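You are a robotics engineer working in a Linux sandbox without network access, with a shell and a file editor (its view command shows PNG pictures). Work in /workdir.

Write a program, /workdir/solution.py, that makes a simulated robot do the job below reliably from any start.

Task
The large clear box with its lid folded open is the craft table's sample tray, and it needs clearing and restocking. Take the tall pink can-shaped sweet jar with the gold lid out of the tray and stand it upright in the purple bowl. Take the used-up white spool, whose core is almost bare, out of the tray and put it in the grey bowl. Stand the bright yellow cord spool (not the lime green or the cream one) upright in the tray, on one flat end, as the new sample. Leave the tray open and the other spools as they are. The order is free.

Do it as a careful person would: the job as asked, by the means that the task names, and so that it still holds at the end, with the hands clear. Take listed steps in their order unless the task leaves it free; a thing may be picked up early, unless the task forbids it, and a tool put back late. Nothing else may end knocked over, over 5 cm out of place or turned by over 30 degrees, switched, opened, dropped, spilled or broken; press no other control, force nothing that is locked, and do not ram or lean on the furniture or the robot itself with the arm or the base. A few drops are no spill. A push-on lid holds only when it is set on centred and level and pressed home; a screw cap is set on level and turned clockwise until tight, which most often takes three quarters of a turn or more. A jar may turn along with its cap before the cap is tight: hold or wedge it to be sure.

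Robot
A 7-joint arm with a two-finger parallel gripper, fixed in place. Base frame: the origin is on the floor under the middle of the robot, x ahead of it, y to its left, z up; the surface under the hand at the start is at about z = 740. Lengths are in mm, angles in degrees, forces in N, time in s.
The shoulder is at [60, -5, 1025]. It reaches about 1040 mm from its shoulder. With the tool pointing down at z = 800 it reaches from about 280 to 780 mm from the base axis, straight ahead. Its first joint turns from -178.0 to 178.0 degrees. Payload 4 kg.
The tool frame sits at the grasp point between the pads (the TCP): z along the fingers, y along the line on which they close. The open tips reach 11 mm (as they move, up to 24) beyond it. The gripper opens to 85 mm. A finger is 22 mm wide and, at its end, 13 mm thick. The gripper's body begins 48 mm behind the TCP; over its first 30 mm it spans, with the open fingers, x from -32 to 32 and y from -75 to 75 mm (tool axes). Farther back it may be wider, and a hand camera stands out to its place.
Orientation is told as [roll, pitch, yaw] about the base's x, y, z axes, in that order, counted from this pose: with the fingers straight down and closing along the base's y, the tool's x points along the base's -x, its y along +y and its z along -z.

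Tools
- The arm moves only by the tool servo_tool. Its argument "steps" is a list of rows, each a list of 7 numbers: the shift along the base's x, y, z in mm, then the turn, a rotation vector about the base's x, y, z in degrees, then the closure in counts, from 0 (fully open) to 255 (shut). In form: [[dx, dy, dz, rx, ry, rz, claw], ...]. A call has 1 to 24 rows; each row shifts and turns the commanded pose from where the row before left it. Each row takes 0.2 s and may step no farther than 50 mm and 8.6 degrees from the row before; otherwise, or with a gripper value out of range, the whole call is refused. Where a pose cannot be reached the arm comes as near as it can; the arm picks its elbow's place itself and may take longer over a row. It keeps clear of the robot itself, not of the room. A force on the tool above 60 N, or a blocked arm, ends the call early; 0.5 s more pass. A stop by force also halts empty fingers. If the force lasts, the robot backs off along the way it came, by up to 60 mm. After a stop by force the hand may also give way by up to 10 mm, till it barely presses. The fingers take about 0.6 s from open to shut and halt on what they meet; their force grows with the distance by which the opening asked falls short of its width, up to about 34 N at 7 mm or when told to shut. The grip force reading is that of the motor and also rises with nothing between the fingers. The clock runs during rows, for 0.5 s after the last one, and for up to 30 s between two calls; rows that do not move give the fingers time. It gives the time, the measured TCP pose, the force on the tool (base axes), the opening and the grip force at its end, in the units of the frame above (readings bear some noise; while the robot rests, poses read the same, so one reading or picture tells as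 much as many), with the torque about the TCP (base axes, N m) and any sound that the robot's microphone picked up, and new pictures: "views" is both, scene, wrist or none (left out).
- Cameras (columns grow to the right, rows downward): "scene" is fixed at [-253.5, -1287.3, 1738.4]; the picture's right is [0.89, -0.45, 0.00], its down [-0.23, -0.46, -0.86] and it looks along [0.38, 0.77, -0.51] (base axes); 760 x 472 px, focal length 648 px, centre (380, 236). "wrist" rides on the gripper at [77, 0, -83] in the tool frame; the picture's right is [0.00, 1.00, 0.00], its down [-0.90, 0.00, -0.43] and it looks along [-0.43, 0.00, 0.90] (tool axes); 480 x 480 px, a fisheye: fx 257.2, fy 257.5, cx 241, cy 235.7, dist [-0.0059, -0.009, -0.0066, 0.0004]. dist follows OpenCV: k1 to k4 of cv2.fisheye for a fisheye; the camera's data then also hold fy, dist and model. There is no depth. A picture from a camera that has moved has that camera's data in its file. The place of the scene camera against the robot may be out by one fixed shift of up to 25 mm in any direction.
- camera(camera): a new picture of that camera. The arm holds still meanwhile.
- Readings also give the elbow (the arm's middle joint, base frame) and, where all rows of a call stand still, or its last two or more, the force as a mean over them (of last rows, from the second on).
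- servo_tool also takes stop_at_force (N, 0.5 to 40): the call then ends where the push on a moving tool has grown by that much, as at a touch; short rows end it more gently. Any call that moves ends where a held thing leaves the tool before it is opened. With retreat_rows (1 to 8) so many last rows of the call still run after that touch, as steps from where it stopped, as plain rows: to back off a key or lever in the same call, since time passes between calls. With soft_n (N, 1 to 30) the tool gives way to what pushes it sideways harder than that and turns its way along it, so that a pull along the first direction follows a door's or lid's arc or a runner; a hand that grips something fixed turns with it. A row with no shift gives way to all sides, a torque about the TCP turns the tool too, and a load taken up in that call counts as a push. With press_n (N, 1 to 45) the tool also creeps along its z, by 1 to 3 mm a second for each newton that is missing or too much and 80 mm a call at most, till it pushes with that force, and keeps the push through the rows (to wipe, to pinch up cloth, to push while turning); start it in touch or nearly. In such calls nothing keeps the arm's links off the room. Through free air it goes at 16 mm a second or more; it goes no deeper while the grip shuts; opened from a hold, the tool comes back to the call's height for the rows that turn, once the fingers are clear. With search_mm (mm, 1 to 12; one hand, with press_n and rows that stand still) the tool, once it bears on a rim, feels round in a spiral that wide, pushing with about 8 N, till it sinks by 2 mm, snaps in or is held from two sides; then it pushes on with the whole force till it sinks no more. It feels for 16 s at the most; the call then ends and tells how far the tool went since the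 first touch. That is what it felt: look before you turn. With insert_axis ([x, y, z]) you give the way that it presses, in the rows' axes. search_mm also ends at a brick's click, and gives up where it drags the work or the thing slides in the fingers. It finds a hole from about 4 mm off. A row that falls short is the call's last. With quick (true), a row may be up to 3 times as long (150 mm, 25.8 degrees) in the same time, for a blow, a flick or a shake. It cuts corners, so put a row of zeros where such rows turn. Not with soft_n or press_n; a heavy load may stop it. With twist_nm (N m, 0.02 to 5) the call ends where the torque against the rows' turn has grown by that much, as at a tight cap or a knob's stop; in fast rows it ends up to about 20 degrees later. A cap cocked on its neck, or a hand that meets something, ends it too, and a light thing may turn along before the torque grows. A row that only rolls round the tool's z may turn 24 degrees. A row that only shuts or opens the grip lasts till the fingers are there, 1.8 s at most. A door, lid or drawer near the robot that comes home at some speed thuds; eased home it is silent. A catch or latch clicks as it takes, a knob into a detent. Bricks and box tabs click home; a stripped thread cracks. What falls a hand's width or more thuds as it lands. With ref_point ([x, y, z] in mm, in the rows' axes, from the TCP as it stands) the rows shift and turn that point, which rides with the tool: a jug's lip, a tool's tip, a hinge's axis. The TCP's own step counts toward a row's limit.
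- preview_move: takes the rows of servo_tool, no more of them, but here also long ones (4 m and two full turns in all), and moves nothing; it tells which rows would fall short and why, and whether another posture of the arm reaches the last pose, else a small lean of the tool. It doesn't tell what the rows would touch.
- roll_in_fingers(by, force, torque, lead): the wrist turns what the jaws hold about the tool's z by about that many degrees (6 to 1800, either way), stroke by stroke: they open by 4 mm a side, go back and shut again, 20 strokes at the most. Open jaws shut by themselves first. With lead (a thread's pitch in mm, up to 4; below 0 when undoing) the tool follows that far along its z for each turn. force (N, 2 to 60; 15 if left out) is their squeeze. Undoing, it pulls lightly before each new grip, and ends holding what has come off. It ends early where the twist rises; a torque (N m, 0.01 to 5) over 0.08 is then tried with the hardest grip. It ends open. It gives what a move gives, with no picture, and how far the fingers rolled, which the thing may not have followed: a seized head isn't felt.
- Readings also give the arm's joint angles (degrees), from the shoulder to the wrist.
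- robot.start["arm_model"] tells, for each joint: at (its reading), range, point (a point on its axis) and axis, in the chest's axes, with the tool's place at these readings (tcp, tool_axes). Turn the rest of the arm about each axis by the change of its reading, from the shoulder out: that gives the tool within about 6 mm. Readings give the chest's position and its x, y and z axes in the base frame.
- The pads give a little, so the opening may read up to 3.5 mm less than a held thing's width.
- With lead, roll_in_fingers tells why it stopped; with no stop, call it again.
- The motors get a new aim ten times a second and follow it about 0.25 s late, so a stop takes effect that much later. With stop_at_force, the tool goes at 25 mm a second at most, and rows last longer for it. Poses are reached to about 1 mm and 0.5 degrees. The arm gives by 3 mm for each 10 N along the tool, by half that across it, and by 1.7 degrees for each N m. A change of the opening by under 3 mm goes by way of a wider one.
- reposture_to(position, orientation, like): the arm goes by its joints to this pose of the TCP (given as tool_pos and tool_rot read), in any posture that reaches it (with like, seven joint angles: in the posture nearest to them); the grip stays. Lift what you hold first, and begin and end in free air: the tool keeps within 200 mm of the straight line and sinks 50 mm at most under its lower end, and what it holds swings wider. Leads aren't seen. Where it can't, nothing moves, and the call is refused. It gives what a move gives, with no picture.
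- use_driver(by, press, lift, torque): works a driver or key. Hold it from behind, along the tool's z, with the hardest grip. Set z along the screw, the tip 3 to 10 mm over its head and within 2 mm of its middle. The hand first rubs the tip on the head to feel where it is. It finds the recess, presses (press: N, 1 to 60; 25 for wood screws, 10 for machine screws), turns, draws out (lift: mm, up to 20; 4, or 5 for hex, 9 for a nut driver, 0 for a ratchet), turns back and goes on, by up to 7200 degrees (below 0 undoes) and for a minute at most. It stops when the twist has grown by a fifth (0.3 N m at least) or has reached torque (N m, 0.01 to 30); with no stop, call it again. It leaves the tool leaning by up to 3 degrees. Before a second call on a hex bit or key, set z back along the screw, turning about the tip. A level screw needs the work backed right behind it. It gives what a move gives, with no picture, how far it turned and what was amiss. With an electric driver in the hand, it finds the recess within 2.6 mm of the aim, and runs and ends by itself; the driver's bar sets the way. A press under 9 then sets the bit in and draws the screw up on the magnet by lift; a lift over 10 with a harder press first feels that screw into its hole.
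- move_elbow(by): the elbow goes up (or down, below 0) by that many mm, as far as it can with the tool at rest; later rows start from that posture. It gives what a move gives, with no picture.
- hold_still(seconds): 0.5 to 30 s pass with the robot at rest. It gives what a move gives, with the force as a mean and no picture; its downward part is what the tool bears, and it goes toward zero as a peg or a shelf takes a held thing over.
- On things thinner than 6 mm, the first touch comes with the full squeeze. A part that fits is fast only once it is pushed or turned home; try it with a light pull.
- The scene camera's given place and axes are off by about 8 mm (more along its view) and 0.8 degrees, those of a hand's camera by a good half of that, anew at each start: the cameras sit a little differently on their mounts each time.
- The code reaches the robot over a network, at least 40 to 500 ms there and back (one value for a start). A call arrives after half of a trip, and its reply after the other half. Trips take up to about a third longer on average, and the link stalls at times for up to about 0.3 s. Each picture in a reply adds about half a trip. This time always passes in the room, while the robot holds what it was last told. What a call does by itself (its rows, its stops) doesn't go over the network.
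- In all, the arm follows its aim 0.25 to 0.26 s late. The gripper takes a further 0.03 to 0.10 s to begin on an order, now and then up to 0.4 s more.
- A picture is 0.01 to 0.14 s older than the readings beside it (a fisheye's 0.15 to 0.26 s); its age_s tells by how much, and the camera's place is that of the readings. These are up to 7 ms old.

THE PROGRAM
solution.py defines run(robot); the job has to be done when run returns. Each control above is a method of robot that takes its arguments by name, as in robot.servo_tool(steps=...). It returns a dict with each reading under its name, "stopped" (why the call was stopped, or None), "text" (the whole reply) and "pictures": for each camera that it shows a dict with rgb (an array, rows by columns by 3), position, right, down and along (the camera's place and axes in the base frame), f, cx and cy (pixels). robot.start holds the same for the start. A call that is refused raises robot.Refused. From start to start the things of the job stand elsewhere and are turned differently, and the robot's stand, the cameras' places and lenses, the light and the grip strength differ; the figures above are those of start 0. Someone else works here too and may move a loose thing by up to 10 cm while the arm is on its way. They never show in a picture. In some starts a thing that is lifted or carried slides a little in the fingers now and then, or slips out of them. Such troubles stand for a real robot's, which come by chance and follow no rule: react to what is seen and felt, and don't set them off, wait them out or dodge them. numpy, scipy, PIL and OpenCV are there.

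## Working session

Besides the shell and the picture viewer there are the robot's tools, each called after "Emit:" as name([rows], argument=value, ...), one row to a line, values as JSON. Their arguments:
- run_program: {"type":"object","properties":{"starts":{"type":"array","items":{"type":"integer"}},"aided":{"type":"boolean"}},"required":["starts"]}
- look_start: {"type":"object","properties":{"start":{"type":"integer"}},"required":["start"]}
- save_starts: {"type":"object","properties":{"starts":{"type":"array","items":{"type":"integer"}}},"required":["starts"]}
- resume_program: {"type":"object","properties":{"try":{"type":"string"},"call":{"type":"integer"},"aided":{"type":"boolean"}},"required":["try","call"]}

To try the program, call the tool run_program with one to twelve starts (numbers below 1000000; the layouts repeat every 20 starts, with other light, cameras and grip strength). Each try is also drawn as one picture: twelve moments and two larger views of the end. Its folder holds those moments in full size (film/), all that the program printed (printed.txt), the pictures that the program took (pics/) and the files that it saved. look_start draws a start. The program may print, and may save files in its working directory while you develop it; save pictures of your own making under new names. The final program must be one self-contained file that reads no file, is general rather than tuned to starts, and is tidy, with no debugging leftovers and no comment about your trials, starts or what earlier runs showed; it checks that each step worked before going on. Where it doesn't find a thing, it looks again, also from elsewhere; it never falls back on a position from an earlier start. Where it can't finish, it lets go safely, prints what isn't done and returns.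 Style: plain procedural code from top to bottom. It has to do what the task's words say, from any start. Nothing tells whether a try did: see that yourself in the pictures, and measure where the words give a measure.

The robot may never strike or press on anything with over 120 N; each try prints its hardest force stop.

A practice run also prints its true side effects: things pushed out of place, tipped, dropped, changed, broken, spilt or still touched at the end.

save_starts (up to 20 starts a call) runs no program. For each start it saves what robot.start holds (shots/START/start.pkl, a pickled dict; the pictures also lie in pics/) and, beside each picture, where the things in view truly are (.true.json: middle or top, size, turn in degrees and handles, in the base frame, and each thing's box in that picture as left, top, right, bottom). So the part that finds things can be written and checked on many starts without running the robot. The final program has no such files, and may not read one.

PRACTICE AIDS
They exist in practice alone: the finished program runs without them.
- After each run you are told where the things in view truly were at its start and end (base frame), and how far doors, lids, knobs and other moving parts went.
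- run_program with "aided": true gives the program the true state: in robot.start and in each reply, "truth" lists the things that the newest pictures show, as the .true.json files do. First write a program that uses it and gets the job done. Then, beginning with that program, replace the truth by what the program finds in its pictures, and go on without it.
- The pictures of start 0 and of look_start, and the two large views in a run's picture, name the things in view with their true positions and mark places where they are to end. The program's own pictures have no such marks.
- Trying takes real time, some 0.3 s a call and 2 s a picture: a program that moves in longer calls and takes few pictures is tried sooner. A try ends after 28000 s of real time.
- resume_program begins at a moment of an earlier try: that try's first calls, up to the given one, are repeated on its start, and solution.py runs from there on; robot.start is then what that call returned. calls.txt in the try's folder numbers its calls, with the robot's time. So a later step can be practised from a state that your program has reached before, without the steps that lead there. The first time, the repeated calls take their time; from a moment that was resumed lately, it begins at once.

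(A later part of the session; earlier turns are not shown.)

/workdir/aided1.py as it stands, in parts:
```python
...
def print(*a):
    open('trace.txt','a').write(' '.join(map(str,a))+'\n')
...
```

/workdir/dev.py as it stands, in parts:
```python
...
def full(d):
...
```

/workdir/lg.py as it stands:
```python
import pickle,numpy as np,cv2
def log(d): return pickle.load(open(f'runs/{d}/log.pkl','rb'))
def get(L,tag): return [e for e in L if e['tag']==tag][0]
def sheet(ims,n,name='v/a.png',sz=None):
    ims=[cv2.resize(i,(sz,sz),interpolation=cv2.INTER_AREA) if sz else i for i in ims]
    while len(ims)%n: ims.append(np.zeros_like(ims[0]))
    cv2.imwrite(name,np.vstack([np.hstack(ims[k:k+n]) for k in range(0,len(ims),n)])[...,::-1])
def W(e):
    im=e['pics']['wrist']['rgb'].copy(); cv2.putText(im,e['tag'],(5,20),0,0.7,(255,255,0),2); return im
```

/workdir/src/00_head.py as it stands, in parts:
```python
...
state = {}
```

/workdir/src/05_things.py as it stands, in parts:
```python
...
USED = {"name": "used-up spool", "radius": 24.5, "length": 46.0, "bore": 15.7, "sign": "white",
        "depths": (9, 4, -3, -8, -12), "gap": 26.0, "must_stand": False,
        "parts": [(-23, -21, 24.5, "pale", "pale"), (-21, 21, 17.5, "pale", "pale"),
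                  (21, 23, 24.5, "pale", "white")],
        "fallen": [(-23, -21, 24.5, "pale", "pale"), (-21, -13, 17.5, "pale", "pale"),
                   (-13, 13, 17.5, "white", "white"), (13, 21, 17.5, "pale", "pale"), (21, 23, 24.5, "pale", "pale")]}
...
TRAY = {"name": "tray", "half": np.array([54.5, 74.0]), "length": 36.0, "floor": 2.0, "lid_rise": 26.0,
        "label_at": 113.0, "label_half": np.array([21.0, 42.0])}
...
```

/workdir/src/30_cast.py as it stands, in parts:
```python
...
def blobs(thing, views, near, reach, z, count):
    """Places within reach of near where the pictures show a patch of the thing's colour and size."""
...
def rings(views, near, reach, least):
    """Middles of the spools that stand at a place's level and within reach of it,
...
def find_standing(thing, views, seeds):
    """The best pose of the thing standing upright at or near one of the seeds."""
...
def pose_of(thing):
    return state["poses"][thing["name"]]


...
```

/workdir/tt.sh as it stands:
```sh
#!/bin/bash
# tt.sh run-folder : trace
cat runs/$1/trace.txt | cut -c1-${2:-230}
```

Emit:
run_program(starts=[10,11,12,13,14,15,16,17], aided=true)

```text
start 10: the program ran to its end; ended at 493 s after 121 calls; force stops 0; side effects: spool yellow tipped; picture: runs/031_start10/film.png
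truly, at the start (base frame, mm): sealed fruit drop jar middle [320.0, 143.0, 807.0], turned -90.0 degrees; kit bowl middle [387.0, 332.0, 765.0], turned 177.0 degrees; used-up cord spool middle [320.0, 67.0, 765.0], turned -90.0 degrees; slop bowl middle [441.0, -161.0, 770.0], turned 45.0 degrees; cord spool middle [882.0, 215.0, 808.0], turned -90.0 degrees; card box middle [320.0, 110.0, 758.0], turned -90.0 degrees; card box lid middle [432.0, 110.0, 783.0], turned to 170.0 degrees (shut 0.0, open 170.0); second jig outer clip lever middle [595.0, 40.0, 829.0], turned to -2.0 degrees (shut -2.0, open 24.0); letter clip middle [612.0, 45.0, 839.0], turned 15.0 degrees; complex bracelet instruction sheet middle [670.0, 248.0, 740.0]; simple bracelet instruction sheet middle [670.0, 251.0, 740.0]; first jig outer clip lever middle [641.0, 490.0, 829.0], turned to -2.0 degrees (shut -2.0, open 24.0); letter clip middle [656.0, 480.0, 839.0], turned -34.0 degrees; braid bracelet instruction sheet middle [673.0, 304.0, 741.0]; bracelet jig middle [697.0, 68.0, 784.0], turned 15.0 degrees
truly, at the end (base frame, mm): sealed fruit drop jar middle [386.0, 329.0, 809.0], turned -91.0 degrees; kit bowl middle [387.0, 332.0, 765.0], turned 177.0 degrees; used-up cord spool middle [441.0, -161.0, 767.0], turned -81.0 degrees; slop bowl middle [441.0, -161.0, 770.0], turned 45.0 degrees; cord spool middle [313.0, 99.0, 765.0], turned -21.0 degrees; card box middle [313.0, 100.0, 758.0], turned -97.0 degrees; workshop card middle [600.0, -210.0, 740.0], turned -85.0 degrees; workshop card middle [585.0, -350.0, 740.0], turned -97.0 degrees; second jig outer clip lever middle [595.0, 40.0, 829.0], turned to -2.0 degrees (shut -2.0, open 24.0); spare clip lever middle [591.0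, -478.0, 752.0], turned to -35.0 degrees (shut -35.0, open 24.0); card box lid middle [424.0, 87.0, 783.0], turned to 170.0 degrees (shut 0.0, open 170.0); letter clip middle [597.0, -489.0, 762.0], turned -65.0 degrees; letter clip middle [612.0, 45.0, 839.0], turned 15.0 degrees; pencil middle [690.0, -360.0, 744.0], turned -82.0 degrees; rubber stamp middle [730.0, -220.0, 775.0], turned -84.0 degrees; dial middle [560.0, -570.0, 788.0], turned to 0.0 degrees (shut 0.0, open 355.0)
truly, parts that move: card box lid turns from 0 (shut) to 170 (open) degrees: 170 at the start, 140.3 to 170 on the way, 170 at the end; second jig outer clip lever turns from -2 (shut) to 24 (open) degrees: -2 at the start, -2 to -2 on the way, -2 at the end; first jig outer clip lever turns from -2 (shut) to 24 (open) degrees: -2 at the start, -2 to -2 on the way, -2 at the end; spare clip lever turns from -35 (shut) to 24 (open) degrees: -35 at the start, -35 to -35 on the way, -35 at the end; second jig sliding post slides from 0 (shut) to 140 (open) mm: 0 at the start, 0 to 0 on the way, 0 at the end; second jig inner clip lever turns from -2 (shut) to 24 (open) degrees: -2 at the start, -2 to -2 on the way, -2 at the end; second jig wing nut turns from 0 (shut) to 180 (open) degrees: 0 at the start, 0 to 0 on the way, 0 at the end; first jig inner clip lever turns from -2 (shut) to 24 (open) degrees: -2 at the start, -2 to -2 on the way, -2 at the end
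Done: the tray is cleared and restocked.

start 11: the program ran to its end; ended at 592 s after 134 calls; force stops 0; side effects: spool yellow tipped; picture: runs/031_start11/film.png
truly, at the start (base frame, mm): sealed fruit drop jar middle [320.0, 93.0, 807.0], turned -90.0 degrees; kit bowl middle [298.0, 319.0, 765.0], turned 111.0 degrees; used-up cord spool middle [320.0, 17.0, 765.0], turned -90.0 degrees; slop bowl middle [437.0, -402.0, 770.0], turned 133.0 degrees; cord spool middle [882.0, 165.0, 808.0], turned -90.0 degrees; card box middle [320.0, 60.0, 758.0], turned -90.0 degrees; card box lid middle [432.0, 60.0, 783.0], turned to 170.0 degrees (shut 0.0, open 170.0); second jig outer clip lever middle [595.0, -10.0, 829.0], turned to -2.0 degrees (shut -2.0, open 24.0); letter clip middle [612.0, -5.0, 839.0], turned 15.0 degrees; bracelet jig middle [696.0, 18.0, 784.0], turned 15.0 degrees; complex bracelet instruction sheet middle [670.0, 198.0, 740.0]; simple bracelet instruction sheet middle [670.0, 201.0, 740.0]; braid bracelet instruction sheet middle [673.0, 254.0, 741.0]; second jig sliding post middle [727.0, 27.0, 784.0], slid to 0.0 (shut 0.0, open 140.0); second jig inner clip lever middle [781.0, 41.0, 829.0], turned to -2.0 degrees (shut -2.0, open 24.0); first jig outer clip lever middle [641.0, 440.0, 829.0], turned to -2.0 degrees (shut -2.0, open 24.0)
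truly, at the end (base frame, mm): sealed fruit drop jar middle [294.0, 319.0, 809.0], turned 128.0 degrees; kit bowl middle [291.0, 325.0, 765.0], turned 87.0 degrees; used-up cord spool middle [436.0, -402.0, 767.0], turned 91.0 degrees; slop bowl middle [437.0, -402.0, 770.0], turned 133.0 degrees; cord spool middle [335.0, 43.0, 765.0], turned -3.0 degrees; card box middle [335.0, 44.0, 758.0], turned -91.0 degrees; workshop card middle [585.0, -400.0, 740.0], turned -97.0 degrees; spare clip lever middle [591.0, -528.0, 752.0], turned to -35.0 degrees (shut -35.0, open 24.0); dial middle [560.0, -620.0, 788.0], turned to 0.0 degrees (shut 0.0, open 355.0); letter clip middle [597.0, -539.0, 762.0], turned -65.0 degrees; session timer middle [560.0, -620.0, 757.0], turned -90.0 degrees; workshop card middle [600.0, -260.0, 740.0], turned -85.0 degrees; pencil middle [690.0, -410.0, 744.0], turned -82.0 degrees
truly, parts that move: card box lid turns from 0 (shut) to 170 (open) degrees: 170 at the start, 170 to 170 on the way, 170 at the end; second jig outer clip lever turns from -2 (shut) to 24 (open) degrees: -2 at the start, -2 to -2 on the way, -2 at the end; second jig sliding post slides from 0 (shut) to 140 (open) mm: 0 at the start, 0 to 0 on the way, 0 at the end; second jig inner clip lever turns from -2 (shut) to 24 (open) degrees: -2 at the start, -2 to -2 on the way, -2 at the end; first jig outer clip lever turns from -2 (shut) to 24 (open) degrees: -2 at the start, -2 to -2 on the way, -2 at the end; second jig wing nut turns from 0 (shut) to 180 (open) degrees: 0 at the start, 0 to 0 on the way, 0 at the end; first jig sliding post slides from 0 (shut) to 140 (open) mm: 0 at the start, 0 to 0 on the way, 0 at the end; red pliers arm turns from 0 (shut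) to 10 (open) degrees: -0 at the start, -0 to -0 on the way, -0 at the end
Done: the tray is cleared and restocked.

start 12: the program ran to its end; ended at 561 s after 130 calls; force stops 0; side effects: none; picture: runs/031_start12/film.png
truly, at the start (base frame, mm): sealed fruit drop jar middle [320.0, 93.0, 807.0], turned -90.0 degrees; kit bowl middle [287.0, 261.0, 765.0], turned 72.0 degrees; used-up cord spool middle [320.0, 17.0, 765.0], turned -90.0 degrees; slop bowl middle [266.0, -166.0, 770.0], turned 114.0 degrees; cord spool middle [882.0, 165.0, 808.0], turned -90.0 degrees; card box middle [320.0, 60.0, 758.0], turned -90.0 degrees; first jig outer clip lever middle [641.0, 440.0, 829.0], turned to -2.0 degrees (shut -2.0, open 24.0); letter clip middle [656.0, 430.0, 839.0], turned -34.0 degrees; card box lid middle [432.0, 60.0, 783.0], turned to 170.0 degrees (shut 0.0, open 170.0); orange braided sample middle [533.0, 511.0, 742.0]; braid bracelet instruction sheet middle [673.0, 254.0, 741.0]; bracelet jig middle [728.0, 381.0, 784.0], turned -34.0 degrees; simple bracelet instruction sheet middle [670.0, 201.0, 740.0]; complex bracelet instruction sheet middle [670.0, 198.0, 740.0]; first jig sliding post middle [755.0, 363.0, 784.0], slid to 0.0 (shut 0.0, open 140.0); first jig inner clip lever middle [801.0, 332.0, 829.0], turned to -2.0 degrees (shut -2.0, open 24.0)
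truly, at the end (base frame, mm): sealed fruit drop jar middle [287.0, 258.0, 809.0], turned -89.0 degrees; kit bowl middle [288.0, 258.0, 765.0], turned 72.0 degrees; used-up cord spool middle [270.0, -167.0, 767.0], turned 47.0 degrees; slop bowl middle [266.0, -166.0, 770.0], turned 114.0 degrees; cord spool middle [332.0, 57.0, 765.0], turned 177.0 degrees; card box middle [332.0, 60.0, 758.0], turned -90.0 degrees; first jig outer clip lever middle [641.0, 440.0, 829.0], turned to -2.0 degrees (shut -2.0, open 24.0); letter clip middle [656.0, 430.0, 839.0], turned -34.0 degrees; card box lid middle [444.0, 60.0, 783.0], turned to 170.0 degrees (shut 0.0, open 170.0); braid bracelet instruction sheet middle [673.0, 254.0, 741.0]; simple bracelet instruction sheet middle [670.0, 201.0, 740.0]; complex bracelet instruction sheet middle [670.0, 198.0, 740.0]; bracelet jig middle [728.0, 381.0, 784.0], turned -34.0 degrees; second jig outer clip lever middle [595.0, -10.0, 829.0], turned to -2.0 degrees (shut -2.0, open 24.0); letter clip middle [612.0, -5.0, 839.0], turned 15.0 degrees; first jig sliding post middle [755.0, 363.0, 784.0], slid to 0.0 (shut 0.0, open 140.0)
truly, parts that move: first jig outer clip lever turns from -2 (shut) to 24 (open) degrees: -2 at the start, -2 to -2 on the way, -2 at the end; card box lid turns from 0 (shut) to 170 (open) degrees: 170 at the start, 170 to 170 on the way, 170 at the end; first jig sliding post slides from 0 (shut) to 140 (open) mm: 0 at the start, 0 to 0 on the way, 0 at the end; first jig inner clip lever turns from -2 (shut) to 24 (open) degrees: -2 at the start, -2 to -2 on the way, -2 at the end; second jig outer clip lever turns from -2 (shut) to 24 (open) degrees: -2 at the start, -2 to -2 on the way, -2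 at the end; second jig sliding post slides from 0 (shut) to 140 (open) mm: 0 at the start, 0 to 0 on the way, 0 at the end; second jig inner clip lever turns from -2 (shut) to 24 (open) degrees: -2 at the start, -2 to -2 on the way, -2 at the end; second jig wing nut turns from 0 (shut) to 180 (open) degrees: 0 at the start, 0 to 0 on the way, 0 at the end
Not done: the used-up spool is not in the grey bowl as asked.

start 13: the program ran to its end; ended at 396 s after 94 calls; force stops 0; side effects: none; picture: runs/031_start13/film.png
truly, at the start (base frame, mm): sealed fruit drop jar middle [320.0, 43.0, 807.0], turned -90.0 degrees; kit bowl middle [264.0, 248.0, 765.0], turned -12.0 degrees; used-up cord spool middle [320.0, -33.0, 765.0], turned -90.0 degrees; slop bowl middle [431.0, -415.0, 770.0], turned -12.0 degrees; cord spool middle [882.0, 115.0, 808.0], turned -90.0 degrees; card box middle [320.0, 10.0, 758.0], turned -90.0 degrees; second jig outer clip lever middle [595.0, -60.0, 829.0], turned to -2.0 degrees (shut -2.0, open 24.0); letter clip middle [612.0, -55.0, 839.0], turned 15.0 degrees; card box lid middle [431.0, 10.0, 783.0], turned to 170.0 degrees (shut 0.0, open 170.0); bracelet jig middle [696.0, -32.0, 784.0], turned 15.0 degrees; workshop card middle [600.0, -310.0, 740.0], turned -85.0 degrees; second jig sliding post middle [727.0, -23.0, 784.0], slid to 0.0 (shut 0.0, open 140.0); second jig inner clip lever middle [781.0, -9.0, 829.0], turned to -2.0 degrees (shut -2.0, open 24.0); letter clip middle [798.0, -5.0, 839.0], turned 15.0 degrees; rubber stamp middle [730.0, -320.0, 775.0], turned -84.0 degrees
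truly, at the end (base frame, mm): sealed fruit drop jar middle [262.0, 248.0, 809.0], turned -90.0 degrees; kit bowl middle [264.0, 248.0, 765.0], turned -12.0 degrees; used-up cord spool middle [432.0, -414.0, 767.0], turned -90.0 degrees; slop bowl middle [431.0, -415.0, 770.0], turned -12.0 degrees; cord spool middle [322.0, 10.0, 765.0], turned -90.0 degrees; card box middle [320.0, 10.0, 758.0], turned -90.0 degrees; workshop card middle [585.0, -450.0, 740.0], turned -97.0 degrees; workshop card middle [600.0, -310.0, 740.0], turned -85.0 degrees; spare clip lever middle [591.0, -578.0, 752.0], turned to -35.0 degrees (shut -35.0, open 24.0); letter clip middle [597.0, -589.0, 762.0], turned -65.0 degrees; dial middle [560.0, -670.0, 788.0], turned to 0.0 degrees (shut 0.0, open 355.0); session timer middle [560.0, -670.0, 757.0], turned -90.0 degrees; pencil middle [690.0, -460.0, 744.0], turned -82.0 degrees
truly, parts that move: second jig outer clip lever turns from -2 (shut) to 24 (open) degrees: -2 at the start, -2 to -2 on the way, -2 at the end; card box lid turns from 0 (shut) to 170 (open) degrees: 170 at the start, 170 to 170 on the way, 170 at the end; second jig sliding post slides from 0 (shut) to 140 (open) mm: 0 at the start, 0 to 0 on the way, 0 at the end; second jig inner clip lever turns from -2 (shut) to 24 (open) degrees: -2 at the start, -2 to -2 on the way, -2 at the end; second jig wing nut turns from 0 (shut) to 180 (open) degrees: 0 at the start, 0 to 0 on the way, 0 at the end; first jig outer clip lever turns from -2 (shut) to 24 (open) degrees: -2 at the start, -2 to -2 on the way, -2 at the end; first jig sliding post slides from 0 (shut) to 140 (open) mm: 0 at the start, 0 to 0 on the way, 0 at the end; first jig inner clip lever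 turns from -2 (shut) to 24 (open) degrees: -2 at the start, -2 to -2 on the way, -2 at the end
Done: the tray is cleared and restocked.

start 14: the program ran to its end; ended at 310 s after 67 calls; force stops 0; side effects: none; picture: runs/031_start14/film.png
truly, at the start (base frame, mm): sealed fruit drop jar middle [320.0, 93.0, 807.0], turned -90.0 degrees; kit bowl middle [382.0, 342.0, 765.0], turned 125.0 degrees; used-up cord spool middle [320.0, 17.0, 765.0], turned -90.0 degrees; slop bowl middle [388.0, -185.0, 770.0], turned 152.0 degrees; cord spool middle [882.0, 165.0, 808.0], turned -90.0 degrees; card box middle [320.0, 60.0, 758.0], turned -90.0 degrees; card box lid middle [431.0, 60.0, 783.0], turned to 170.0 degrees (shut 0.0, open 170.0); first jig outer clip lever middle [641.0, 440.0, 829.0], turned to -2.0 degrees (shut -2.0, open 24.0); letter clip middle [655.0, 430.0, 839.0], turned -34.0 degrees; orange braided sample middle [533.0, 511.0, 742.0]
truly, at the end (base frame, mm): sealed fruit drop jar middle [383.0, 341.0, 809.0], turned -90.0 degrees; kit bowl middle [382.0, 342.0, 765.0], turned 126.0 degrees; used-up cord spool middle [389.0, -185.0, 767.0], turned -90.0 degrees; slop bowl middle [388.0, -185.0, 770.0], turned 152.0 degrees; cord spool middle [319.0, 57.0, 765.0], turned -156.0 degrees; card box middle [320.0, 60.0, 758.0], turned -90.0 degrees; workshop card middle [600.0, -260.0, 740.0], turned -85.0 degrees; workshop card middle [585.0, -400.0, 740.0], turned -97.0 degrees; card box lid middle [432.0, 60.0, 783.0], turned to 170.0 degrees (shut 0.0, open 170.0); second jig outer clip lever middle [595.0, -10.0, 829.0], turned to -2.0 degrees (shut -2.0, open 24.0); letter clip middle [612.0, -5.0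, 839.0], turned 15.0 degrees; rubber stamp middle [730.0, -270.0, 775.0], turned -84.0 degrees
truly, parts that move: card box lid turns from 0 (shut) to 170 (open) degrees: 170 at the start, 170 to 170 on the way, 170 at the end; first jig outer clip lever turns from -2 (shut) to 24 (open) degrees: -2 at the start, -2 to -2 on the way, -2 at the end; second jig outer clip lever turns from -2 (shut) to 24 (open) degrees: -2 at the start, -2 to -2 on the way, -2 at the end; second jig sliding post slides from 0 (shut) to 140 (open) mm: 0 at the start, 0 to 0 on the way, 0 at the end; second jig inner clip lever turns from -2 (shut) to 24 (open) degrees: -2 at the start, -2 to -2 on the way, -2 at the end; second jig wing nut turns from 0 (shut) to 180 (open) degrees: 0 at the start, 0 to 0 on the way, 0 at the end; first jig sliding post slides from 0 (shut) to 140 (open) mm: 0 at the start, 0 to 0 on the way, 0 at the end; red pliers arm turns from 0 (shut) to 10 (open) degrees: -0 at the start, -0 to -0 on the way, -0 at the end
Done: the tray is cleared and restocked.

start 15: the program ran to its end; ended at 715 s after 152 calls; force stops 0; side effects: slop bowl tipped; slop bowl was pushed out of place; picture: runs/031_start15/film.png
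truly, at the start (base frame, mm): sealed fruit drop jar middle [320.0, 93.0, 807.0], turned -90.0 degrees; kit bowl middle [397.0, 266.0, 765.0], turned -107.0 degrees; used-up cord spool middle [320.0, 17.0, 765.0], turned -90.0 degrees; slop bowl middle [323.0, -275.0, 770.0], turned 96.0 degrees; cord spool middle [882.0, 165.0, 808.0], turned -90.0 degrees; card box middle [320.0, 60.0, 758.0], turned -90.0 degrees; second jig outer clip lever middle [595.0, -10.0, 829.0], turned to -2.0 degrees (shut -2.0, open 24.0); letter clip middle [612.0, -5.0, 839.0], turned 15.0 degrees; card box lid middle [432.0, 60.0, 783.0], turned to 170.0 degrees (shut 0.0, open 170.0); bracelet jig middle [696.0, 18.0, 784.0], turned 15.0 degrees; second jig sliding post middle [727.0, 27.0, 784.0], slid to 0.0 (shut 0.0, open 140.0); second jig inner clip lever middle [781.0, 41.0, 829.0], turned to -2.0 degrees (shut -2.0, open 24.0); second jig wing nut middle [755.0, 34.0, 787.0], turned to 0.0 degrees (shut 0.0, open 180.0); workshop card middle [600.0, -260.0, 740.0], turned -85.0 degrees; letter clip middle [798.0, 45.0, 839.0], turned 15.0 degrees; rubber stamp middle [730.0, -270.0, 775.0], turned -84.0 degrees
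truly, at the end (base frame, mm): sealed fruit drop jar middle [406.0, 287.0, 809.0], turned -71.0 degrees; kit bowl middle [405.0, 289.0, 765.0], turned -103.0 degrees; used-up cord spool middle [711.0, 126.0, 773.0], turned -56.0 degrees; slop bowl middle [709.0, 116.0, 800.0], turned 168.0 degrees; cord spool middle [324.0, 59.0, 765.0], turned -90.0 degrees; card box middle [320.0, 60.0, 758.0], turned -90.0 degrees; first jig outer clip lever middle [641.0, 440.0, 829.0], turned to -2.0 degrees (shut -2.0, open 24.0); letter clip middle [656.0, 430.0, 839.0], turned -34.0 degrees; card box lid middle [432.0, 60.0, 783.0], turned to 170.0 degrees (shut 0.0, open 170.0); braid bracelet instruction sheet middle [672.0, 255.0, 743.0]; simple bracelet instruction sheet middle [670.0, 201.0, 740.0]; complex bracelet instruction sheet middle [670.0, 198.0, 740.0]; bracelet jig middle [728.0, 381.0, 784.0], turned -34.0 degrees; second jig outer clip lever middle [595.0, -10.0, 829.0], turned to -2.0 degrees (shut -2.0, open 24.0); letter clip middle [612.0, -5.0, 839.0], turned 15.0 degrees; first jig sliding post middle [755.0, 363.0, 784.0], slid to 0.0 (shut 0.0, open 140.0)
truly, parts that move: second jig outer clip lever turns from -2 (shut) to 24 (open) degrees: -2 at the start, -2 to -2 on the way, -2 at the end; card box lid turns from 0 (shut) to 170 (open) degrees: 170 at the start, 170 to 170 on the way, 170 at the end; second jig sliding post slides from 0 (shut) to 140 (open) mm: 0 at the start, 0 to 0 on the way, -0 at the end; second jig inner clip lever turns from -2 (shut) to 24 (open) degrees: -2 at the start, -2 to -2 on the way, -2 at the end; second jig wing nut turns from 0 (shut) to 180 (open) degrees: 0 at the start, 0 to 0 on the way, 0 at the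 end; first jig outer clip lever turns from -2 (shut) to 24 (open) degrees: -2 at the start, -2 to -2 on the way, -2 at the end; first jig sliding post slides from 0 (shut) to 140 (open) mm: 0 at the start, 0 to 0 on the way, 0 at the end; red pliers arm turns from 0 (shut) to 10 (open) degrees: -0 at the start, -0 to -0 on the way, -0 at the end
Not done: the used-up spool is not in the grey bowl as asked.

start 16: the program ran to its end; ended at 394 s after 91 calls; force stops 0; side effects: none; picture: runs/031_start16/film.png
truly, at the start (base frame, mm): sealed fruit drop jar middle [320.0, 93.0, 807.0], turned -90.0 degrees; kit bowl middle [321.0, 326.0, 765.0], turned 177.0 degrees; used-up cord spool middle [320.0, 17.0, 765.0], turned -90.0 degrees; slop bowl middle [298.0, -195.0, 770.0], turned 45.0 degrees; cord spool middle [882.0, 165.0, 808.0], turned -90.0 degrees; card box middle [320.0, 60.0, 758.0], turned -90.0 degrees; second jig outer clip lever middle [595.0, -10.0, 829.0], turned to -2.0 degrees (shut -2.0, open 24.0); letter clip middle [612.0, -5.0, 839.0], turned 15.0 degrees; card box lid middle [432.0, 60.0, 783.0], turned to 170.0 degrees (shut 0.0, open 170.0); bracelet jig middle [696.0, 18.0, 784.0], turned 15.0 degrees; second jig sliding post middle [727.0, 27.0, 784.0], slid to 0.0 (shut 0.0, open 140.0); second jig inner clip lever middle [781.0, 41.0, 829.0], turned to -2.0 degrees (shut -2.0, open 24.0); letter clip middle [798.0, 45.0, 839.0], turned 15.0 degrees; complex bracelet instruction sheet middle [670.0, 198.0, 740.0]; simple bracelet instruction sheet middle [670.0, 201.0, 740.0]; workshop card middle [600.0, -260.0, 740.0], turned -85.0 degrees
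truly, at the end (base frame, mm): sealed fruit drop jar middle [320.0, 328.0, 809.0], turned -91.0 degrees; kit bowl middle [321.0, 326.0, 765.0], turned 177.0 degrees; used-up cord spool middle [299.0, -194.0, 767.0], turned -90.0 degrees; slop bowl middle [298.0, -195.0, 770.0], turned 45.0 degrees; cord spool middle [834.0, 159.0, 765.0], turned -97.0 degrees; card box middle [320.0, 60.0, 758.0], turned -90.0 degrees; card box lid middle [431.0, 60.0, 783.0], turned to 170.0 degrees (shut 0.0, open 170.0); workshop card middle [600.0, -260.0, 740.0], turned -85.0 degrees; workshop card middle [585.0, -400.0, 740.0], turned -97.0 degrees
truly, parts that move: second jig outer clip lever turns from -2 (shut) to 24 (open) degrees: -2 at the start, -2 to -2 on the way, -2 at the end; card box lid turns from 0 (shut) to 170 (open) degrees: 170 at the start, 170 to 170 on the way, 170 at the end; second jig sliding post slides from 0 (shut) to 140 (open) mm: 0 at the start, 0 to 0 on the way, 0 at the end; second jig inner clip lever turns from -2 (shut) to 24 (open) degrees: -2 at the start, -2 to -2 on the way, -2 at the end; second jig wing nut turns from 0 (shut) to 180 (open) degrees: 0 at the start, 0 to 0 on the way, 0 at the end; first jig outer clip lever turns from -2 (shut) to 24 (open) degrees: -2 at the start, -2 to -2 on the way, -2 at the end; first jig sliding post slides from 0 (shut) to 140 (open) mm: 0 at the start, 0 to 0 on the way, 0 at the end; red pliers arm turns from 0 (shut) to 10 (open) degrees: -0 at the start, -0 to -0 on the way, -0 at the end
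Not done: the yellow spool is not in the tray as asked.

start 17: the program ran to its end; ended at 373 s after 88 calls; force stops 0; side effects: none; picture: runs/031_start17/film.png
truly, at the start (base frame, mm): sealed fruit drop jar middle [320.0, 93.0, 807.0], turned -90.0 degrees; kit bowl middle [267.0, 228.0, 765.0], turned -98.0 degrees; used-up cord spool middle [320.0, 17.0, 765.0], turned -90.0 degrees; slop bowl middle [264.0, -162.0, 770.0], turned -163.0 degrees; cord spool middle [882.0, 165.0, 808.0], turned -90.0 degrees; card box middle [320.0, 60.0, 758.0], turned -90.0 degrees; second jig outer clip lever middle [595.0, -10.0, 829.0], turned to -2.0 degrees (shut -2.0, open 24.0); workshop card middle [600.0, -260.0, 740.0], turned -85.0 degrees; letter clip middle [612.0, -5.0, 839.0], turned 15.0 degrees; workshop card middle [585.0, -400.0, 740.0], turned -97.0 degrees; rubber stamp middle [730.0, -270.0, 775.0], turned -84.0 degrees; card box lid middle [432.0, 60.0, 783.0], turned to 170.0 degrees (shut 0.0, open 170.0); pencil middle [690.0, -410.0, 744.0], turned -82.0 degrees; bracelet jig middle [696.0, 18.0, 784.0], turned 15.0 degrees; second jig sliding post middle [727.0, 27.0, 784.0], slid to 0.0 (shut 0.0, open 140.0); spare clip lever middle [591.0, -528.0, 752.0], turned to -35.0 degrees (shut -35.0, open 24.0)
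truly, at the end (base frame, mm): sealed fruit drop jar middle [266.0, 229.0, 809.0], turned -93.0 degrees; kit bowl middle [267.0, 228.0, 765.0], turned -98.0 degrees; used-up cord spool middle [260.0, -163.0, 767.0], turned -100.0 degrees; slop bowl middle [262.0, -162.0, 770.0], turned -163.0 degrees; cord spool middle [322.0, 60.0, 765.0], turned -90.0 degrees; card box middle [320.0, 60.0, 758.0], turned -90.0 degrees; card box lid middle [432.0, 60.0, 783.0], turned to 170.0 degrees (shut 0.0, open 170.0)
truly, parts that move: second jig outer clip lever turns from -2 (shut) to 24 (open) degrees: -2 at the start, -2 to -2 on the way, -2 at the end; card box lid turns from 0 (shut) to 170 (open) degrees: 170 at the start, 170 to 170 on the way, 170 at the end; second jig sliding post slides from 0 (shut) to 140 (open) mm: 0 at the start, 0 to 0 on the way, 0 at the end; spare clip lever turns from -35 (shut) to 24 (open) degrees: -35 at the start, -35 to -35 on the way, -35 at the end; second jig inner clip lever turns from -2 (shut) to 24 (open) degrees: -2 at the start, -2 to -2 on the way, -2 at the end; second jig wing nut turns from 0 (shut) to 180 (open) degrees: 0 at the start, 0 to 0 on the way, 0 at the end; first jig outer clip lever turns from -2 (shut) to 24 (open) degrees: -2 at the start, -2 to -2 on the way, -2 at the end; first jig sliding post slides from 0 (shut) to 140 (open) mm: 0 at the start, 0 to 0 on the way, 0 at the end
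Done: the tray is cleared and restocked.
```

```bash
cd /workdir && grep -h "DROP" runs/031_start1*/trace.txt | head -0; for r in 10 11 12 13 14 15 16 17; do echo "$r: $(grep DROP runs/031_start$r/trace.txt | tr -s ' \n' ' ')"; done; ./tt.sh 031_start15 150 | sed -n '/DROP used/,$p' | head -90
```

```text
10:  DROP sweet jar [387,331,870] DROP used-up spool [321,66,826] DROP yellow spool [554,151,836] 
11:  DROP sweet jar [301,279,872] DROP used-up spool [342,-37,826] DROP yellow spool [376,59,838] 
12:  DROP sweet jar [288,260,873] DROP used-up spool [280,-119,854] DROP yellow spool [415,82,850] 
13:  DROP used-up spool [347,-124,814] DROP yellow spool [881,113,835] 
14: 
15:  DROP sweet jar [359,178,871] DROP used-up spool [320,-30,827] DROP yellow spool [882,163,836] 
16:  DROP sweet jar [321,184,857] DROP yellow spool [834,155,839] 
17:  DROP used-up spool [306,-28,835] DROP yellow spool [881,164,838] 
  DROP used-up spool [320,-30,827]
#48  320,-30,842 0,0,-90 g65    |used-up 321,-46,765 t90
#49  320,-30,842 0,0,-90 g0   
#50  308,-78,896 0,0,-143 g0   
#51P  296,-117,937 0,0,173 g85   
#52P  316,62,936 0,0,173 g85   
  find used-up -> {[321,-46,766] [0.02,1.0,0.0] 0.85}  
  find tray -> {0.00 2.32 [320,59,760]}  
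  plan_grasp used-up grey -> {([321,-46,770],rpy[0, 0, 89]) [0.02,1.0,0.0]}  
  is_in used-up grey -> False  
  plan_grasp used-up grey -> {([321,-46,770],rpy[0, 0, 89]) [0.02,1.0,0.0]}  
#53P  320,-46,831 0,0,89 g65   
#54P  321,-45,769 0,0,89 g65   
#55  321,-45,770 0,0,89 g33   
  pick used-up grey -> {[1,0,3] [-1.0,0.0,-0.0]}  
  plan_set_down  -> {([323,-274,774],rpy[0, 0, 119]) 137.03}  
#56P  322,-44,795 0,0,89 g33    |used-up 322,-46,790 t90
  check_load  -> None {[1,0,3] [-1.0,0.0,-0.0]} 
  plan_set_down  -> {([323,-274,774],rpy[0, 0, 119]) 138.43}  
#57P  321,-90,811 0,0,95 g33    |used-up 322,-91,806 t90
  plan_set_down  -> {([323,-274,774],rpy[0, 0, 125]) 142.62}  
#58P  323,-136,838 0,0,102 g33    |used-up 323,-138,833 t90
  find grey -> {[322,-274,772] UP 0.97}  
  plan_set_down  -> {([322,-273,774],rpy[0, 0, 103]) 142.38}  
#59P  322,-181,856 0,0,102 g33    |used-up 323,-183,851 t90
  find grey -> {[322,-275,772] UP 0.98}  
  plan_set_down  -> {([322,-274,774],rpy[0, 0, 103]) 142.45}  
#60P  322,-227,856 0,0,102 g33    |used-up 323,-229,851 t90
  find grey -> {[322,-276,772] UP 0.97}  
  plan_set_down  -> {([322,-275,774],rpy[0, 0, 103]) 142.12}  
#61P  322,-274,856 0,0,102 g33    |used-up 322,-276,851 t90
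  find grey -> {[322,-276,772] UP 0.95}  
  plan_set_down  -> {([322,-275,774],rpy[0, 0, 103]) 142.54}  
#62  322,-274,774 0,0,102 g33 STOP row 19: the force on the tool   |used-up 322,-275,769 t90
#63  322,-274,773 0,0,102 g56    |used-up 332,-273,770 t90
#64  342,-246,873 0,0,114 g56    |used-up 353,-242,869 t90 |slop 343,-247,871 t0
#65P  376,-202,936 0,0,134 g69    |used-up 382,-198,940 t91 |slop 377,-203,942 t1
#66P  247,-326,936 0,0,134 g69    |used-up 240,-334,940 t91 |slop 247,-327,942 t1
  find used-up -> None  
#67P  203,-367,1071 0,0,134 g69    |used-up 202,-370,1075 t91 |slop 204,-368,1077 t1
#68P  420,-160,1070 0,0,134 g69    |used-up 434,-149,1074 t91 |slop 421,-161,1076 t1
  find used-up -> {[257,101,766] [0.54,-0.84,0.0] 0.46}  [8s]
#69P  286,13,937 0,0,-153 g69    |used-up 279,30,940 t91 |slop 287,14,942 t1
#70P  204,174,937 0,0,-153 g69    |used-up 197,190,940 t91 |slop 205,174,942 t1
  find used-up -> None  
#71  204,174,1003 0,0,-153 g69    |used-up 197,191,1005 t91 |slop 205,174,1007 t1
#72  203,174,1003 0,0,-153 g69   
#73 repos 490,-191,1041 0,0,100 g70    |used-up 473,-201,1043 t91 |slop 490,-191,1046 t1
#74P  490,-190,1042 0,0,100 g70    |used-up 473,-200,1045 t91
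#75P  480,1,1082 0,8,180 g70    |used-up 487,-17,1085 t83 |slop 480,1,1086 t7
#76P  571,61,1021 0,36,-180 g84    |used-up 557,38,1014 t57 |slop 569,48,1024 t36
#77P  489,281,1041 0,0,-95 g84    |used-up 506,252,1043 t92 |slop 502,279,1045 t5
  find used-up -> {[259,-34,766] [1.0,-0.05,0.0] 0.50}  [27s]
#78P  259,58,936 0,0,170 g84    |used-up 232,50,937 t91 |slop 257,45,939 t5
#79P  228,-119,936 0,0,170 g84    |used-up 201,-127,937 t91 |slop 226,-131,939 t5
  find used-up -> None  
#80  228,-118,1001 0,0,170 g84    |used-up 201,-127,1002 t91 |slop 226,-131,1004 t5
#81  228,-118,1001 0,0,170 g84   
#82 repos 490,-190,1042 0,0,100 g84    |used-up 473,-167,1043 t91 |slop 478,-192,1044 t5
#83P  490,-190,1042 0,0,100 g84   
#84P  481,1,1082 0,8,180 g84    |used-up 456,-12,1079 t83 |slop 481,-11,1084 t9
#85P  570,60,1021 0,36,180 g84    |used-up 547,43,1006 t55 |slop 568,47,1023 t36
#86P  489,280,1040 0,0,-95 g84    |used-up 503,252,1040 t90 |slop 502,279,1042 t4
  find used-up -> None  [20s]
  move_into used-up grey -> False  [97s]
#87P  724,220,936 0,36,-169 g84    |used-up 705,200,920 t54 |slop 725,207,937 t36
#88P  758,43,936 0,36,-169 g84    |used-up 739,24,920 t54 |slop 759,30,938 t36
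  find yellow -> {[882,164,810] UP 0.57}  [9s]
  is_in yellow tray -> False  
  plan_grasp yellow tray -> {([882,164,818],rpy[0, 30, 180]) UP}  
#89P  881,163,874 0,30,180 g65    |used-up 711,126,773 t76 |slop 709,116,800 t76
#90P  881,163,817 0,30,180 g65   
#91  882,163,818 0,30,180 g49    |cord 883,163,808 t0
  pick yellow tray -> {[-4,0,7] [0.5,-0.0,-0.87]}  
  plan_set_down  -> {([320,59,775],rpy[0, 30, 120]) 128.89}  
#92P  882,163,844 0,30,180 g49    |cord 883,163,834 t0
  check_load  -> None {[-4,0,7] [0.5,-0.0,-0.87]} 
  DROP yellow spool [882,163,836]
#93  882,163,844 0,30,180 g65    |cord 883,165,808 t0
#94  882,163,844 0,30,180 g49    |cord 883,163,808 t0
  free_spots yellow -> ([722,-117,742],[652,-117,742],[582,-117,742],[732,-47,742])  
  plan_set_down  -> None  
  plan_set_down  -> {([722,-117,773],rpy[0, 30, 180]) 130.36}  
#95P  882,163,876 0,30,180 g49    |cord 883,163,841 t0
  plan_set_down  -> {([722,-117,773],rpy[0, 30, 180]) 130.41}  
#96P  877,113,890 0,30,180 g49    |cord 878,113,854 t0
  check_load  -> None {[-18,0,22] [0.72,-0.0,-0.69]} 
  plan_set_down  -> {([718,-117,793],rpy[0, 46, 180]) 130.25}  
#97P  867,63,877 0,33,180 g49    |cord 870,63,842 t3
  plan_set_down  -> {([718,-117,793],rpy[0, 46, 180]) 129.96}  
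```

```bash
cd /workdir && python3 - <<'E'
from lg import *
import numpy as np,glob
G=[]
for d in ['031_start1%d'%i for i in (0,1,2,3,4,6,7)]:
    g=np.array([e['r']['finger_gap'] for e in log(d)]);print(d,np.round(g[(g>62)&(g<67)],1),np.round(np.percentile(g[g>80],[0,50,100]),1))
E
grep -h -A1 "STOP row.*force" runs/0{29,31}*/trace.txt | grep -v STOP | grep -o " g[0-9]* " | sort | uniq -c | tr '\n' ' '; echo; ./tt.sh 031_start12 130 | sed -n '/DROP used/,/move_into used/p' | head -64
```

```text
031_start10 [65.3 65.3 65.2 65.2 65.3 65.3 65.5 65.5 65.2 65.2 65.4 65.4] [84.9 85.3 85.5]
031_start11 [65.  65.  64.8 64.8 65.3 65.3 64.9 64.9] [84.6 85.1 85.4]
031_start12 [65.2 65.2 65.  64.9 64.9 65.1 65.1 64.8 64.8] [84.7 85.3 85.4]
031_start13 [65.4 65.4 65.1 65.1 64.9 64.9 65.1 65.1] [84.7 85.  85.4]
031_start14 [65.1 65.1 65.2 65.2] [84.5 85.4 85.4]
031_start16 [65.  65.  65.1 65.1] [84.8 85.3 85.3]
031_start17 [65.2 65.2 65.1 65.1 65.2 65.2 64.7 64.7] [84.5 85.2 85.4]
      1  g56       23  g58        4  g59        1  g60        9  g79        6  g80  
  DROP used-up spool [280,-119,854]
#43  280,-118,868 0,0,-90 g65    |used-up 256,-187,767 t180
#44  280,-118,868 0,0,-90 g0   
#45  296,-101,907 0,0,-155 g0   
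#46P  312,-86,940 0,0,141 g85   
#47P  199,-226,940 0,0,141 g85   
  find grey -> {[266,-167,774] UP 0.89}  
#48P  224,-190,939 0,0,152 g85   
#49P  309,-32,939 0,0,152 g85   
  find used-up -> {[256,-187,769] UP 0.91}  
#50P  306,-112,940 0,0,136 g85   
#51P  182,-242,940 0,0,136 g85   
  find used-up -> {[256,-187,770] UP 0.91}  
  find grey -> {[266,-167,774] UP 0.96}  
  plan_grasp used-up grey -> {([256,-187,801],rpy[0, 24, -120]) UP}  [5s]
  is_in used-up grey -> True  
  plan_grasp used-up grey -> {([256,-187,801],rpy[0, 24, -120]) UP}  [5s]
#52P  257,-188,838 0,24,-120 g65   
  has_moved used-up -> True  
  pick used-up grey -> None  [5s]
#53  282,-150,890 0,12,-172 g65   
#54P  309,-112,940 0,0,136 g85   
#55P  184,-242,940 0,0,136 g85   
  find used-up -> {[256,-188,771] UP 0.91}  
  find grey -> {[266,-167,774] UP 0.96}  
  plan_grasp used-up grey -> {([256,-188,802],rpy[0, 24, -114]) UP}  [4s]
  is_in used-up grey -> True  
  plan_grasp used-up grey -> {([256,-188,802],rpy[0, 24, -114]) UP}  [4s]
#56P  258,-188,838 0,24,-114 g65   
#57P  259,-188,802 0,24,-114 g65   
#58  259,-188,803 0,24,-114 g49    |used-up 258,-188,767 t180
  pick used-up grey -> {[-14,0,29] [0.41,-0.0,-0.91]}  [5s]
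  plan_set_down  -> {([267,-166,802],rpy[0, 24, -114]) 129.40}  
#59P  258,-188,841 0,24,-114 g49    |used-up 258,-188,805 t180
  check_load  -> None {[-14,0,29] [0.41,-0.0,-0.91]} 
  find grey -> {[266,-167,774] UP 0.98}  
  plan_set_down  -> {([267,-166,802],rpy[0, 24, -114]) 131.84}  
#60P  259,-188,859 0,24,-114 g49    |used-up 259,-188,823 t180
  find grey -> {[266,-167,774] UP 0.98}  
  plan_set_down  -> {([267,-166,802],rpy[0, 24, -114]) 132.35}  
#61P  269,-165,886 0,24,-114 g49    |used-up 269,-166,851 t180
  find grey -> {[267,-167,774] UP 0.96}  
  plan_set_down  -> {([267,-166,802],rpy[0, 24, -114]) 133.87}  
#62  270,-166,803 0,24,-114 g49 STOP row 19: the force on the tool   |used-up 270,-167,767 t180
#63  270,-166,803 0,24,-114 g59   
#64  292,-126,873 0,12,-166 g59   
#65P  313,-86,938 0,0,142 g85   
#66P  200,-228,937 0,0,142 g85   
  find used-up -> {[269,-167,770] UP 0.91}  
  find grey -> {[266,-167,774] UP 0.96}  
  is_in used-up grey -> True  
  move_into used-up grey -> True  [57s]
```

```bash
cd /workdir && ./tt.sh 031_start16 130 | sed -n '/DROP yellow/,$p' | head -24; for r in 10 11; do ./tt.sh 031_start$r 140 | sed -n '/DROP yellow/,$p' | grep -v plan_set | head -22; done
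```

```text
  DROP yellow spool [834,155,839]
#68  832,155,847 0,30,175 g65    |cord 834,159,765 t7
#69  832,155,847 0,30,175 g0   
#70  734,185,900 0,34,-176 g0   
#71P  653,209,939 0,36,-169 g85   
#72P  689,34,939 0,36,-169 g85   
  find yellow -> {[833,160,769] UP 0.86}  
  plan_grasp yellow tray -> None  
  is_in yellow tray -> False  
  plan_grasp yellow tray -> None  
  pick yellow tray -> None  
#73P  689,38,939 0,36,-168 g85   
#74P  650,214,938 0,36,-168 g85   
  find yellow -> {[833,160,770] UP 0.84}  
  plan_grasp yellow tray -> None  
  is_in yellow tray -> False  
  plan_grasp yellow tray -> None  
  pick yellow tray -> None  
#75P  650,214,938 0,36,-168 g85   
#76P  689,37,938 0,36,-168 g85   
  find yellow -> {[833,160,770] UP 0.84}  
  plan_grasp yellow tray -> None  
  is_in yellow tray -> False  
  plan_grasp yellow tray -> None  
  DROP yellow spool [554,151,836]
#72  554,151,845 0,30,152 g65    |cord 498,185,765 t90
#73  554,151,845 0,30,152 g0    |cord 488,193,764 t90
#74  515,184,893 0,21,174 g0   
#75P  474,220,937 0,10,-163 g85   
#76P  526,47,936 0,10,-163 g85   
  find yellow -> {[487,192,765] [0.65,0.76,0.0] 0.85}  [4s]
#77P  492,94,937 0,5,-156 g85   
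#78P  418,259,937 0,5,-156 g85   
  find yellow -> {[488,192,765] [0.65,0.76,0.0] 0.90}  
  find tray -> {0.00 1.62 [320,109,759]}  
  find purple -> {[387,330,766] UP 0.71}  
  find sweet -> {[386,328,808] UP 0.84}  
  plan_grasp yellow tray -> {([488,192,773],rpy[0, -30, -130]) [0.65,0.76,0.0]}  
  is_in yellow tray -> False  
  plan_grasp yellow tray -> {([488,192,773],rpy[0, -30, -130]) [0.65,0.76,0.0]}  
#79P  487,191,835 0,-30,-131 g66   
#80P  488,190,775 0,-30,-131 g66   
#81  488,190,775 0,-30,-131 g48    |cord 490,191,764 t90
  pick yellow tray -> {[5,0,8] [0.87,-0.0,-0.5]}  
  free_spots yellow -> ([419,150,741],[449,80,741],[479,10,741],[379,90,741])  
#82P  490,190,803 0,-30,-131 g48    |cord 492,191,792 t90
  DROP yellow spool [376,59,838]
#110  375,61,873 0,42,126 g65    |cord 329,15,765 t180 |card 335,44,758 t0
#111  375,61,873 0,42,126 g0   
#112  375,62,944 0,42,126 g0   
#113  374,63,1002 0,42,126 g0   
#114 repos 345,145,1002 0,0,-169 g0   
#115  345,146,964 0,0,-170 g0   
#116P  345,146,936 0,0,-170 g85   
#117P  377,-33,935 0,0,-170 g85   
  find yellow -> {[328,14,765] UP 0.89}  
  find tray -> {-1.50 1.61 [336,44,759]}  
  plan_grasp yellow tray -> {([328,14,773],rpy[0, 0, 126]) UP}  
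  is_in yellow tray -> True  
  plan_grasp yellow tray -> {([328,14,773],rpy[0, 0, 126]) UP}  
#118P  329,13,828 0,0,126 g65   
#119P  327,15,773 0,0,126 g65   
#120  327,15,774 0,0,126 g49   
  pick yellow tray -> {[0,0,8] [0.0,0.0,-1.0]}  [4s]
#121P  327,14,799 0,0,126 g49    |cord 328,13,791 t180
  check_load  -> None {[0,0,8] [0.0,0.0,-1.0]} 
  find tray -> {-1.50 1.73 [335,43,759]}  
#122P  327,14,812 0,0,126 g49    |cord 327,13,803 t180
```

```bash
cd /workdir && ./tt.sh 031_start12 130 | tail -32 | cut -c1-110; python3 - <<'E'
from dev import *
L=log('031_start16');sheet([W(get(L,t)) for t in ('71','72')],2)
E
ls -t v | head -2
```

```text
  is_in sweet purple -> True  
  move_into sweet purple -> True  
#108P  313,-87,938 0,0,142 g85   
#109P  202,-228,938 0,0,142 g85   
  find used-up -> None  
#110P  164,-274,1074 0,0,142 g85   
#111P  352,-40,1073 0,0,142 g85   
  find used-up -> {[270,-167,770] UP 0.90}  
#112P  315,-88,939 0,0,142 g85   
#113P  202,-229,939 0,0,142 g85   
  find used-up -> None  
#114  201,-229,1003 0,0,142 g85   
#115  201,-229,1003 0,0,142 g85   
#116 repos 490,-190,1043 0,0,100 g85   
#117P  490,-191,1044 0,0,100 g85   
#118P  480,0,1084 0,8,-180 g85   
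#119P  571,60,1023 0,36,180 g85   
#120P  489,280,1043 0,0,-95 g85   
  find used-up -> {[206,245,784] [0.96,-0.05,0.28] 0.55}  [25s]
#121P  274,185,939 0,0,-121 g85   
#122P  120,277,938 0,0,-121 g85   
  find used-up -> None  
#123  119,276,1003 0,0,-121 g85   
#124  119,277,1003 0,0,-121 g85   
#125 repos 489,-190,1043 0,0,100 g85   
#126P  490,-190,1044 0,0,100 g85   
#127P  481,1,1083 0,8,-180 g85   
#128P  570,61,1023 0,36,-180 g85   
#129P  489,280,1042 0,0,-95 g85   
  find used-up -> None  [27s]
  move_into used-up grey -> False  [61s]
#130  489,280,1042 0,0,-95 g85   
a.png
ucal_027_start309.pkl
```

```bash
cd /workdir && sed -n 118,176p src/30_cast.py; cat > t21.py <<'E'
from dev import *
np.set_printoptions(precision=1,suppress=True)
upto=full('031_start12')
for tag in (66,109,113):
    V=upto(tag);near=np.array([269.,-167,770]);foot=np.append(near[:2],state['table']+25)
    print(tag,pose_of(TRAY),'rings',rings(V,foot,170,0.3)[:6],'blobs',blobs(USED,V,near,170,foot[2],4), find_standing(USED,V,[foot]))
L=log('031_start12');sheet([W(get(L,t)) for t in ('65','66','108','109')],4,sz=400)
E
python3 t21.py
```

```text
    def poses(x):
        lean = Rotation.from_rotvec(x[:, len(shifts):] @ tilts, degrees=True)
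        return centre + x[:, :len(shifts)] @ shifts, lean.apply(np.array(axis, float))

    for _ in range(rounds):
        x = draw.multivariate_normal(mean, spread, crowd)
        best = x[np.argsort(-overlap(thing, proofs, *poses(x)))[:crowd // 5]]
        spread = 0.3 * spread + 0.7 * (best - mean).T @ (best - mean) / len(best)
        mean = best.mean(0)
    centres, axes = poses(mean[None])
    return centres[0], axes[0]


def blobs(thing, views, near, reach, z, count):
    """Places within reach of near where the pictures show a patch of the thing's colour and size."""
    step = 3.0
    grid = level_grid(near, reach + 2 * thing["radius"], step, z)
    size = thing["radius"] / step
    total, weight = 0.0, 0.3
    for view in views:
        seen = from_above(view, "seen", grid) * (against_table(view, grid) if thing is USED else 1)
        colour = from_above(view, thing["sign"], grid) * seen
        inner, outer, there = (cv2.GaussianBlur(a, (0, 0), s * size)
                               for a, s in ((colour, 0.65), (colour, 1.5), (seen, 0.65)))
        total, weight = total + inner - outer * (2 if thing is USED else 1), weight + there
    score = (total / weight * (level_distance(grid, near) <= reach) * map_value("on_table", grid)).astype(np.float32)
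    peaks = (score > 0.02) & (score == cv2.dilate(score, disc(int(0.8 * size))))
    return grid[peaks][np.argsort(-score[peaks])[:count]]


def rings(views, near, reach, least):
    """Middles of the spools that stand at a place's level and within reach of it,
    by the white rings of their upper ends, the clearest first."""
    step, half = 1.5, UP * USED["length"] / 2
    grid = level_grid(near, reach + USED["radius"], step, (near + half)[2])
    out = np.linalg.norm(level_grid([0, 0], 27, step, 0.0), axis=-1)
    ring, bore = np.abs(out - (USED["radius"] + USED["bore"]) / 2) < 3.5, np.abs(out - 12) < 2.5
    pattern = (ring / ring.sum() - bore / bore.sum()).astype(np.float32)
    score = cv2.filter2D(mosaic(views, "white", grid)[0], -1, pattern)
    peaks = (score > least) & (score == cv2.dilate(score, disc(13))) & (level_distance(grid, near) <= reach)
    return grid[peaks][np.argsort(-score[peaks])] - half


def scored(thing, views, centre, axis):
    return {"centre": centre, "axis": axis, "match": match(thing, views, centre, axis)}


def best_of(poses):
    return max(poses, key=lambda pose: pose["match"], default=None)


def lean_of(pose):
    return np.degrees(np.arccos(min(pose["axis"][2], 1)))


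def lowest(thing, pose):
    return thing_points(thing, pose["centre"], pose["axis"])[:, 2].min()


66 {'centre': array([320.,  59., 761.]), 'yaw': 0.0, 'match': 2.3} rings [[ 269.5 -166.5  768.4]
 [ 182.5 -118.5  768.4]
 [ 302.5 -193.5  768.4]] blobs [] {'centre': array([ 269.4, -167. ,  770.1]), 'axis': array([0., 0., 1.]), 'match': np.float64(0.9156672784331109)}
109 {'centre': array([333.,  60., 761.]), 'yaw': 0.0, 'match': 2.19} rings [[ 269.5 -166.5  768.4]
 [ 182.5 -118.5  768.4]
 [ 302.5 -193.5  768.4]
 [ 188.5  -66.   768.4]
 [ 226.   -85.5  768.4]] blobs [] {'centre': array([ 269.4, -167.1,  770.2]), 'axis': array([0., 0., 1.]), 'match': np.float64(0.920234156747764)}
113 {'centre': array([333.,  60., 761.]), 'yaw': 0.0, 'match': 2.19} rings [[ 269.5 -166.5  768.4]
 [ 182.5 -118.5  768.4]
 [ 187.   -67.5  768.4]] blobs [] {'centre': array([ 269.5, -167.1,  770. ]), 'axis': array([0., 0., 1.]), 'match': np.float64(0.916656076945688)}
```

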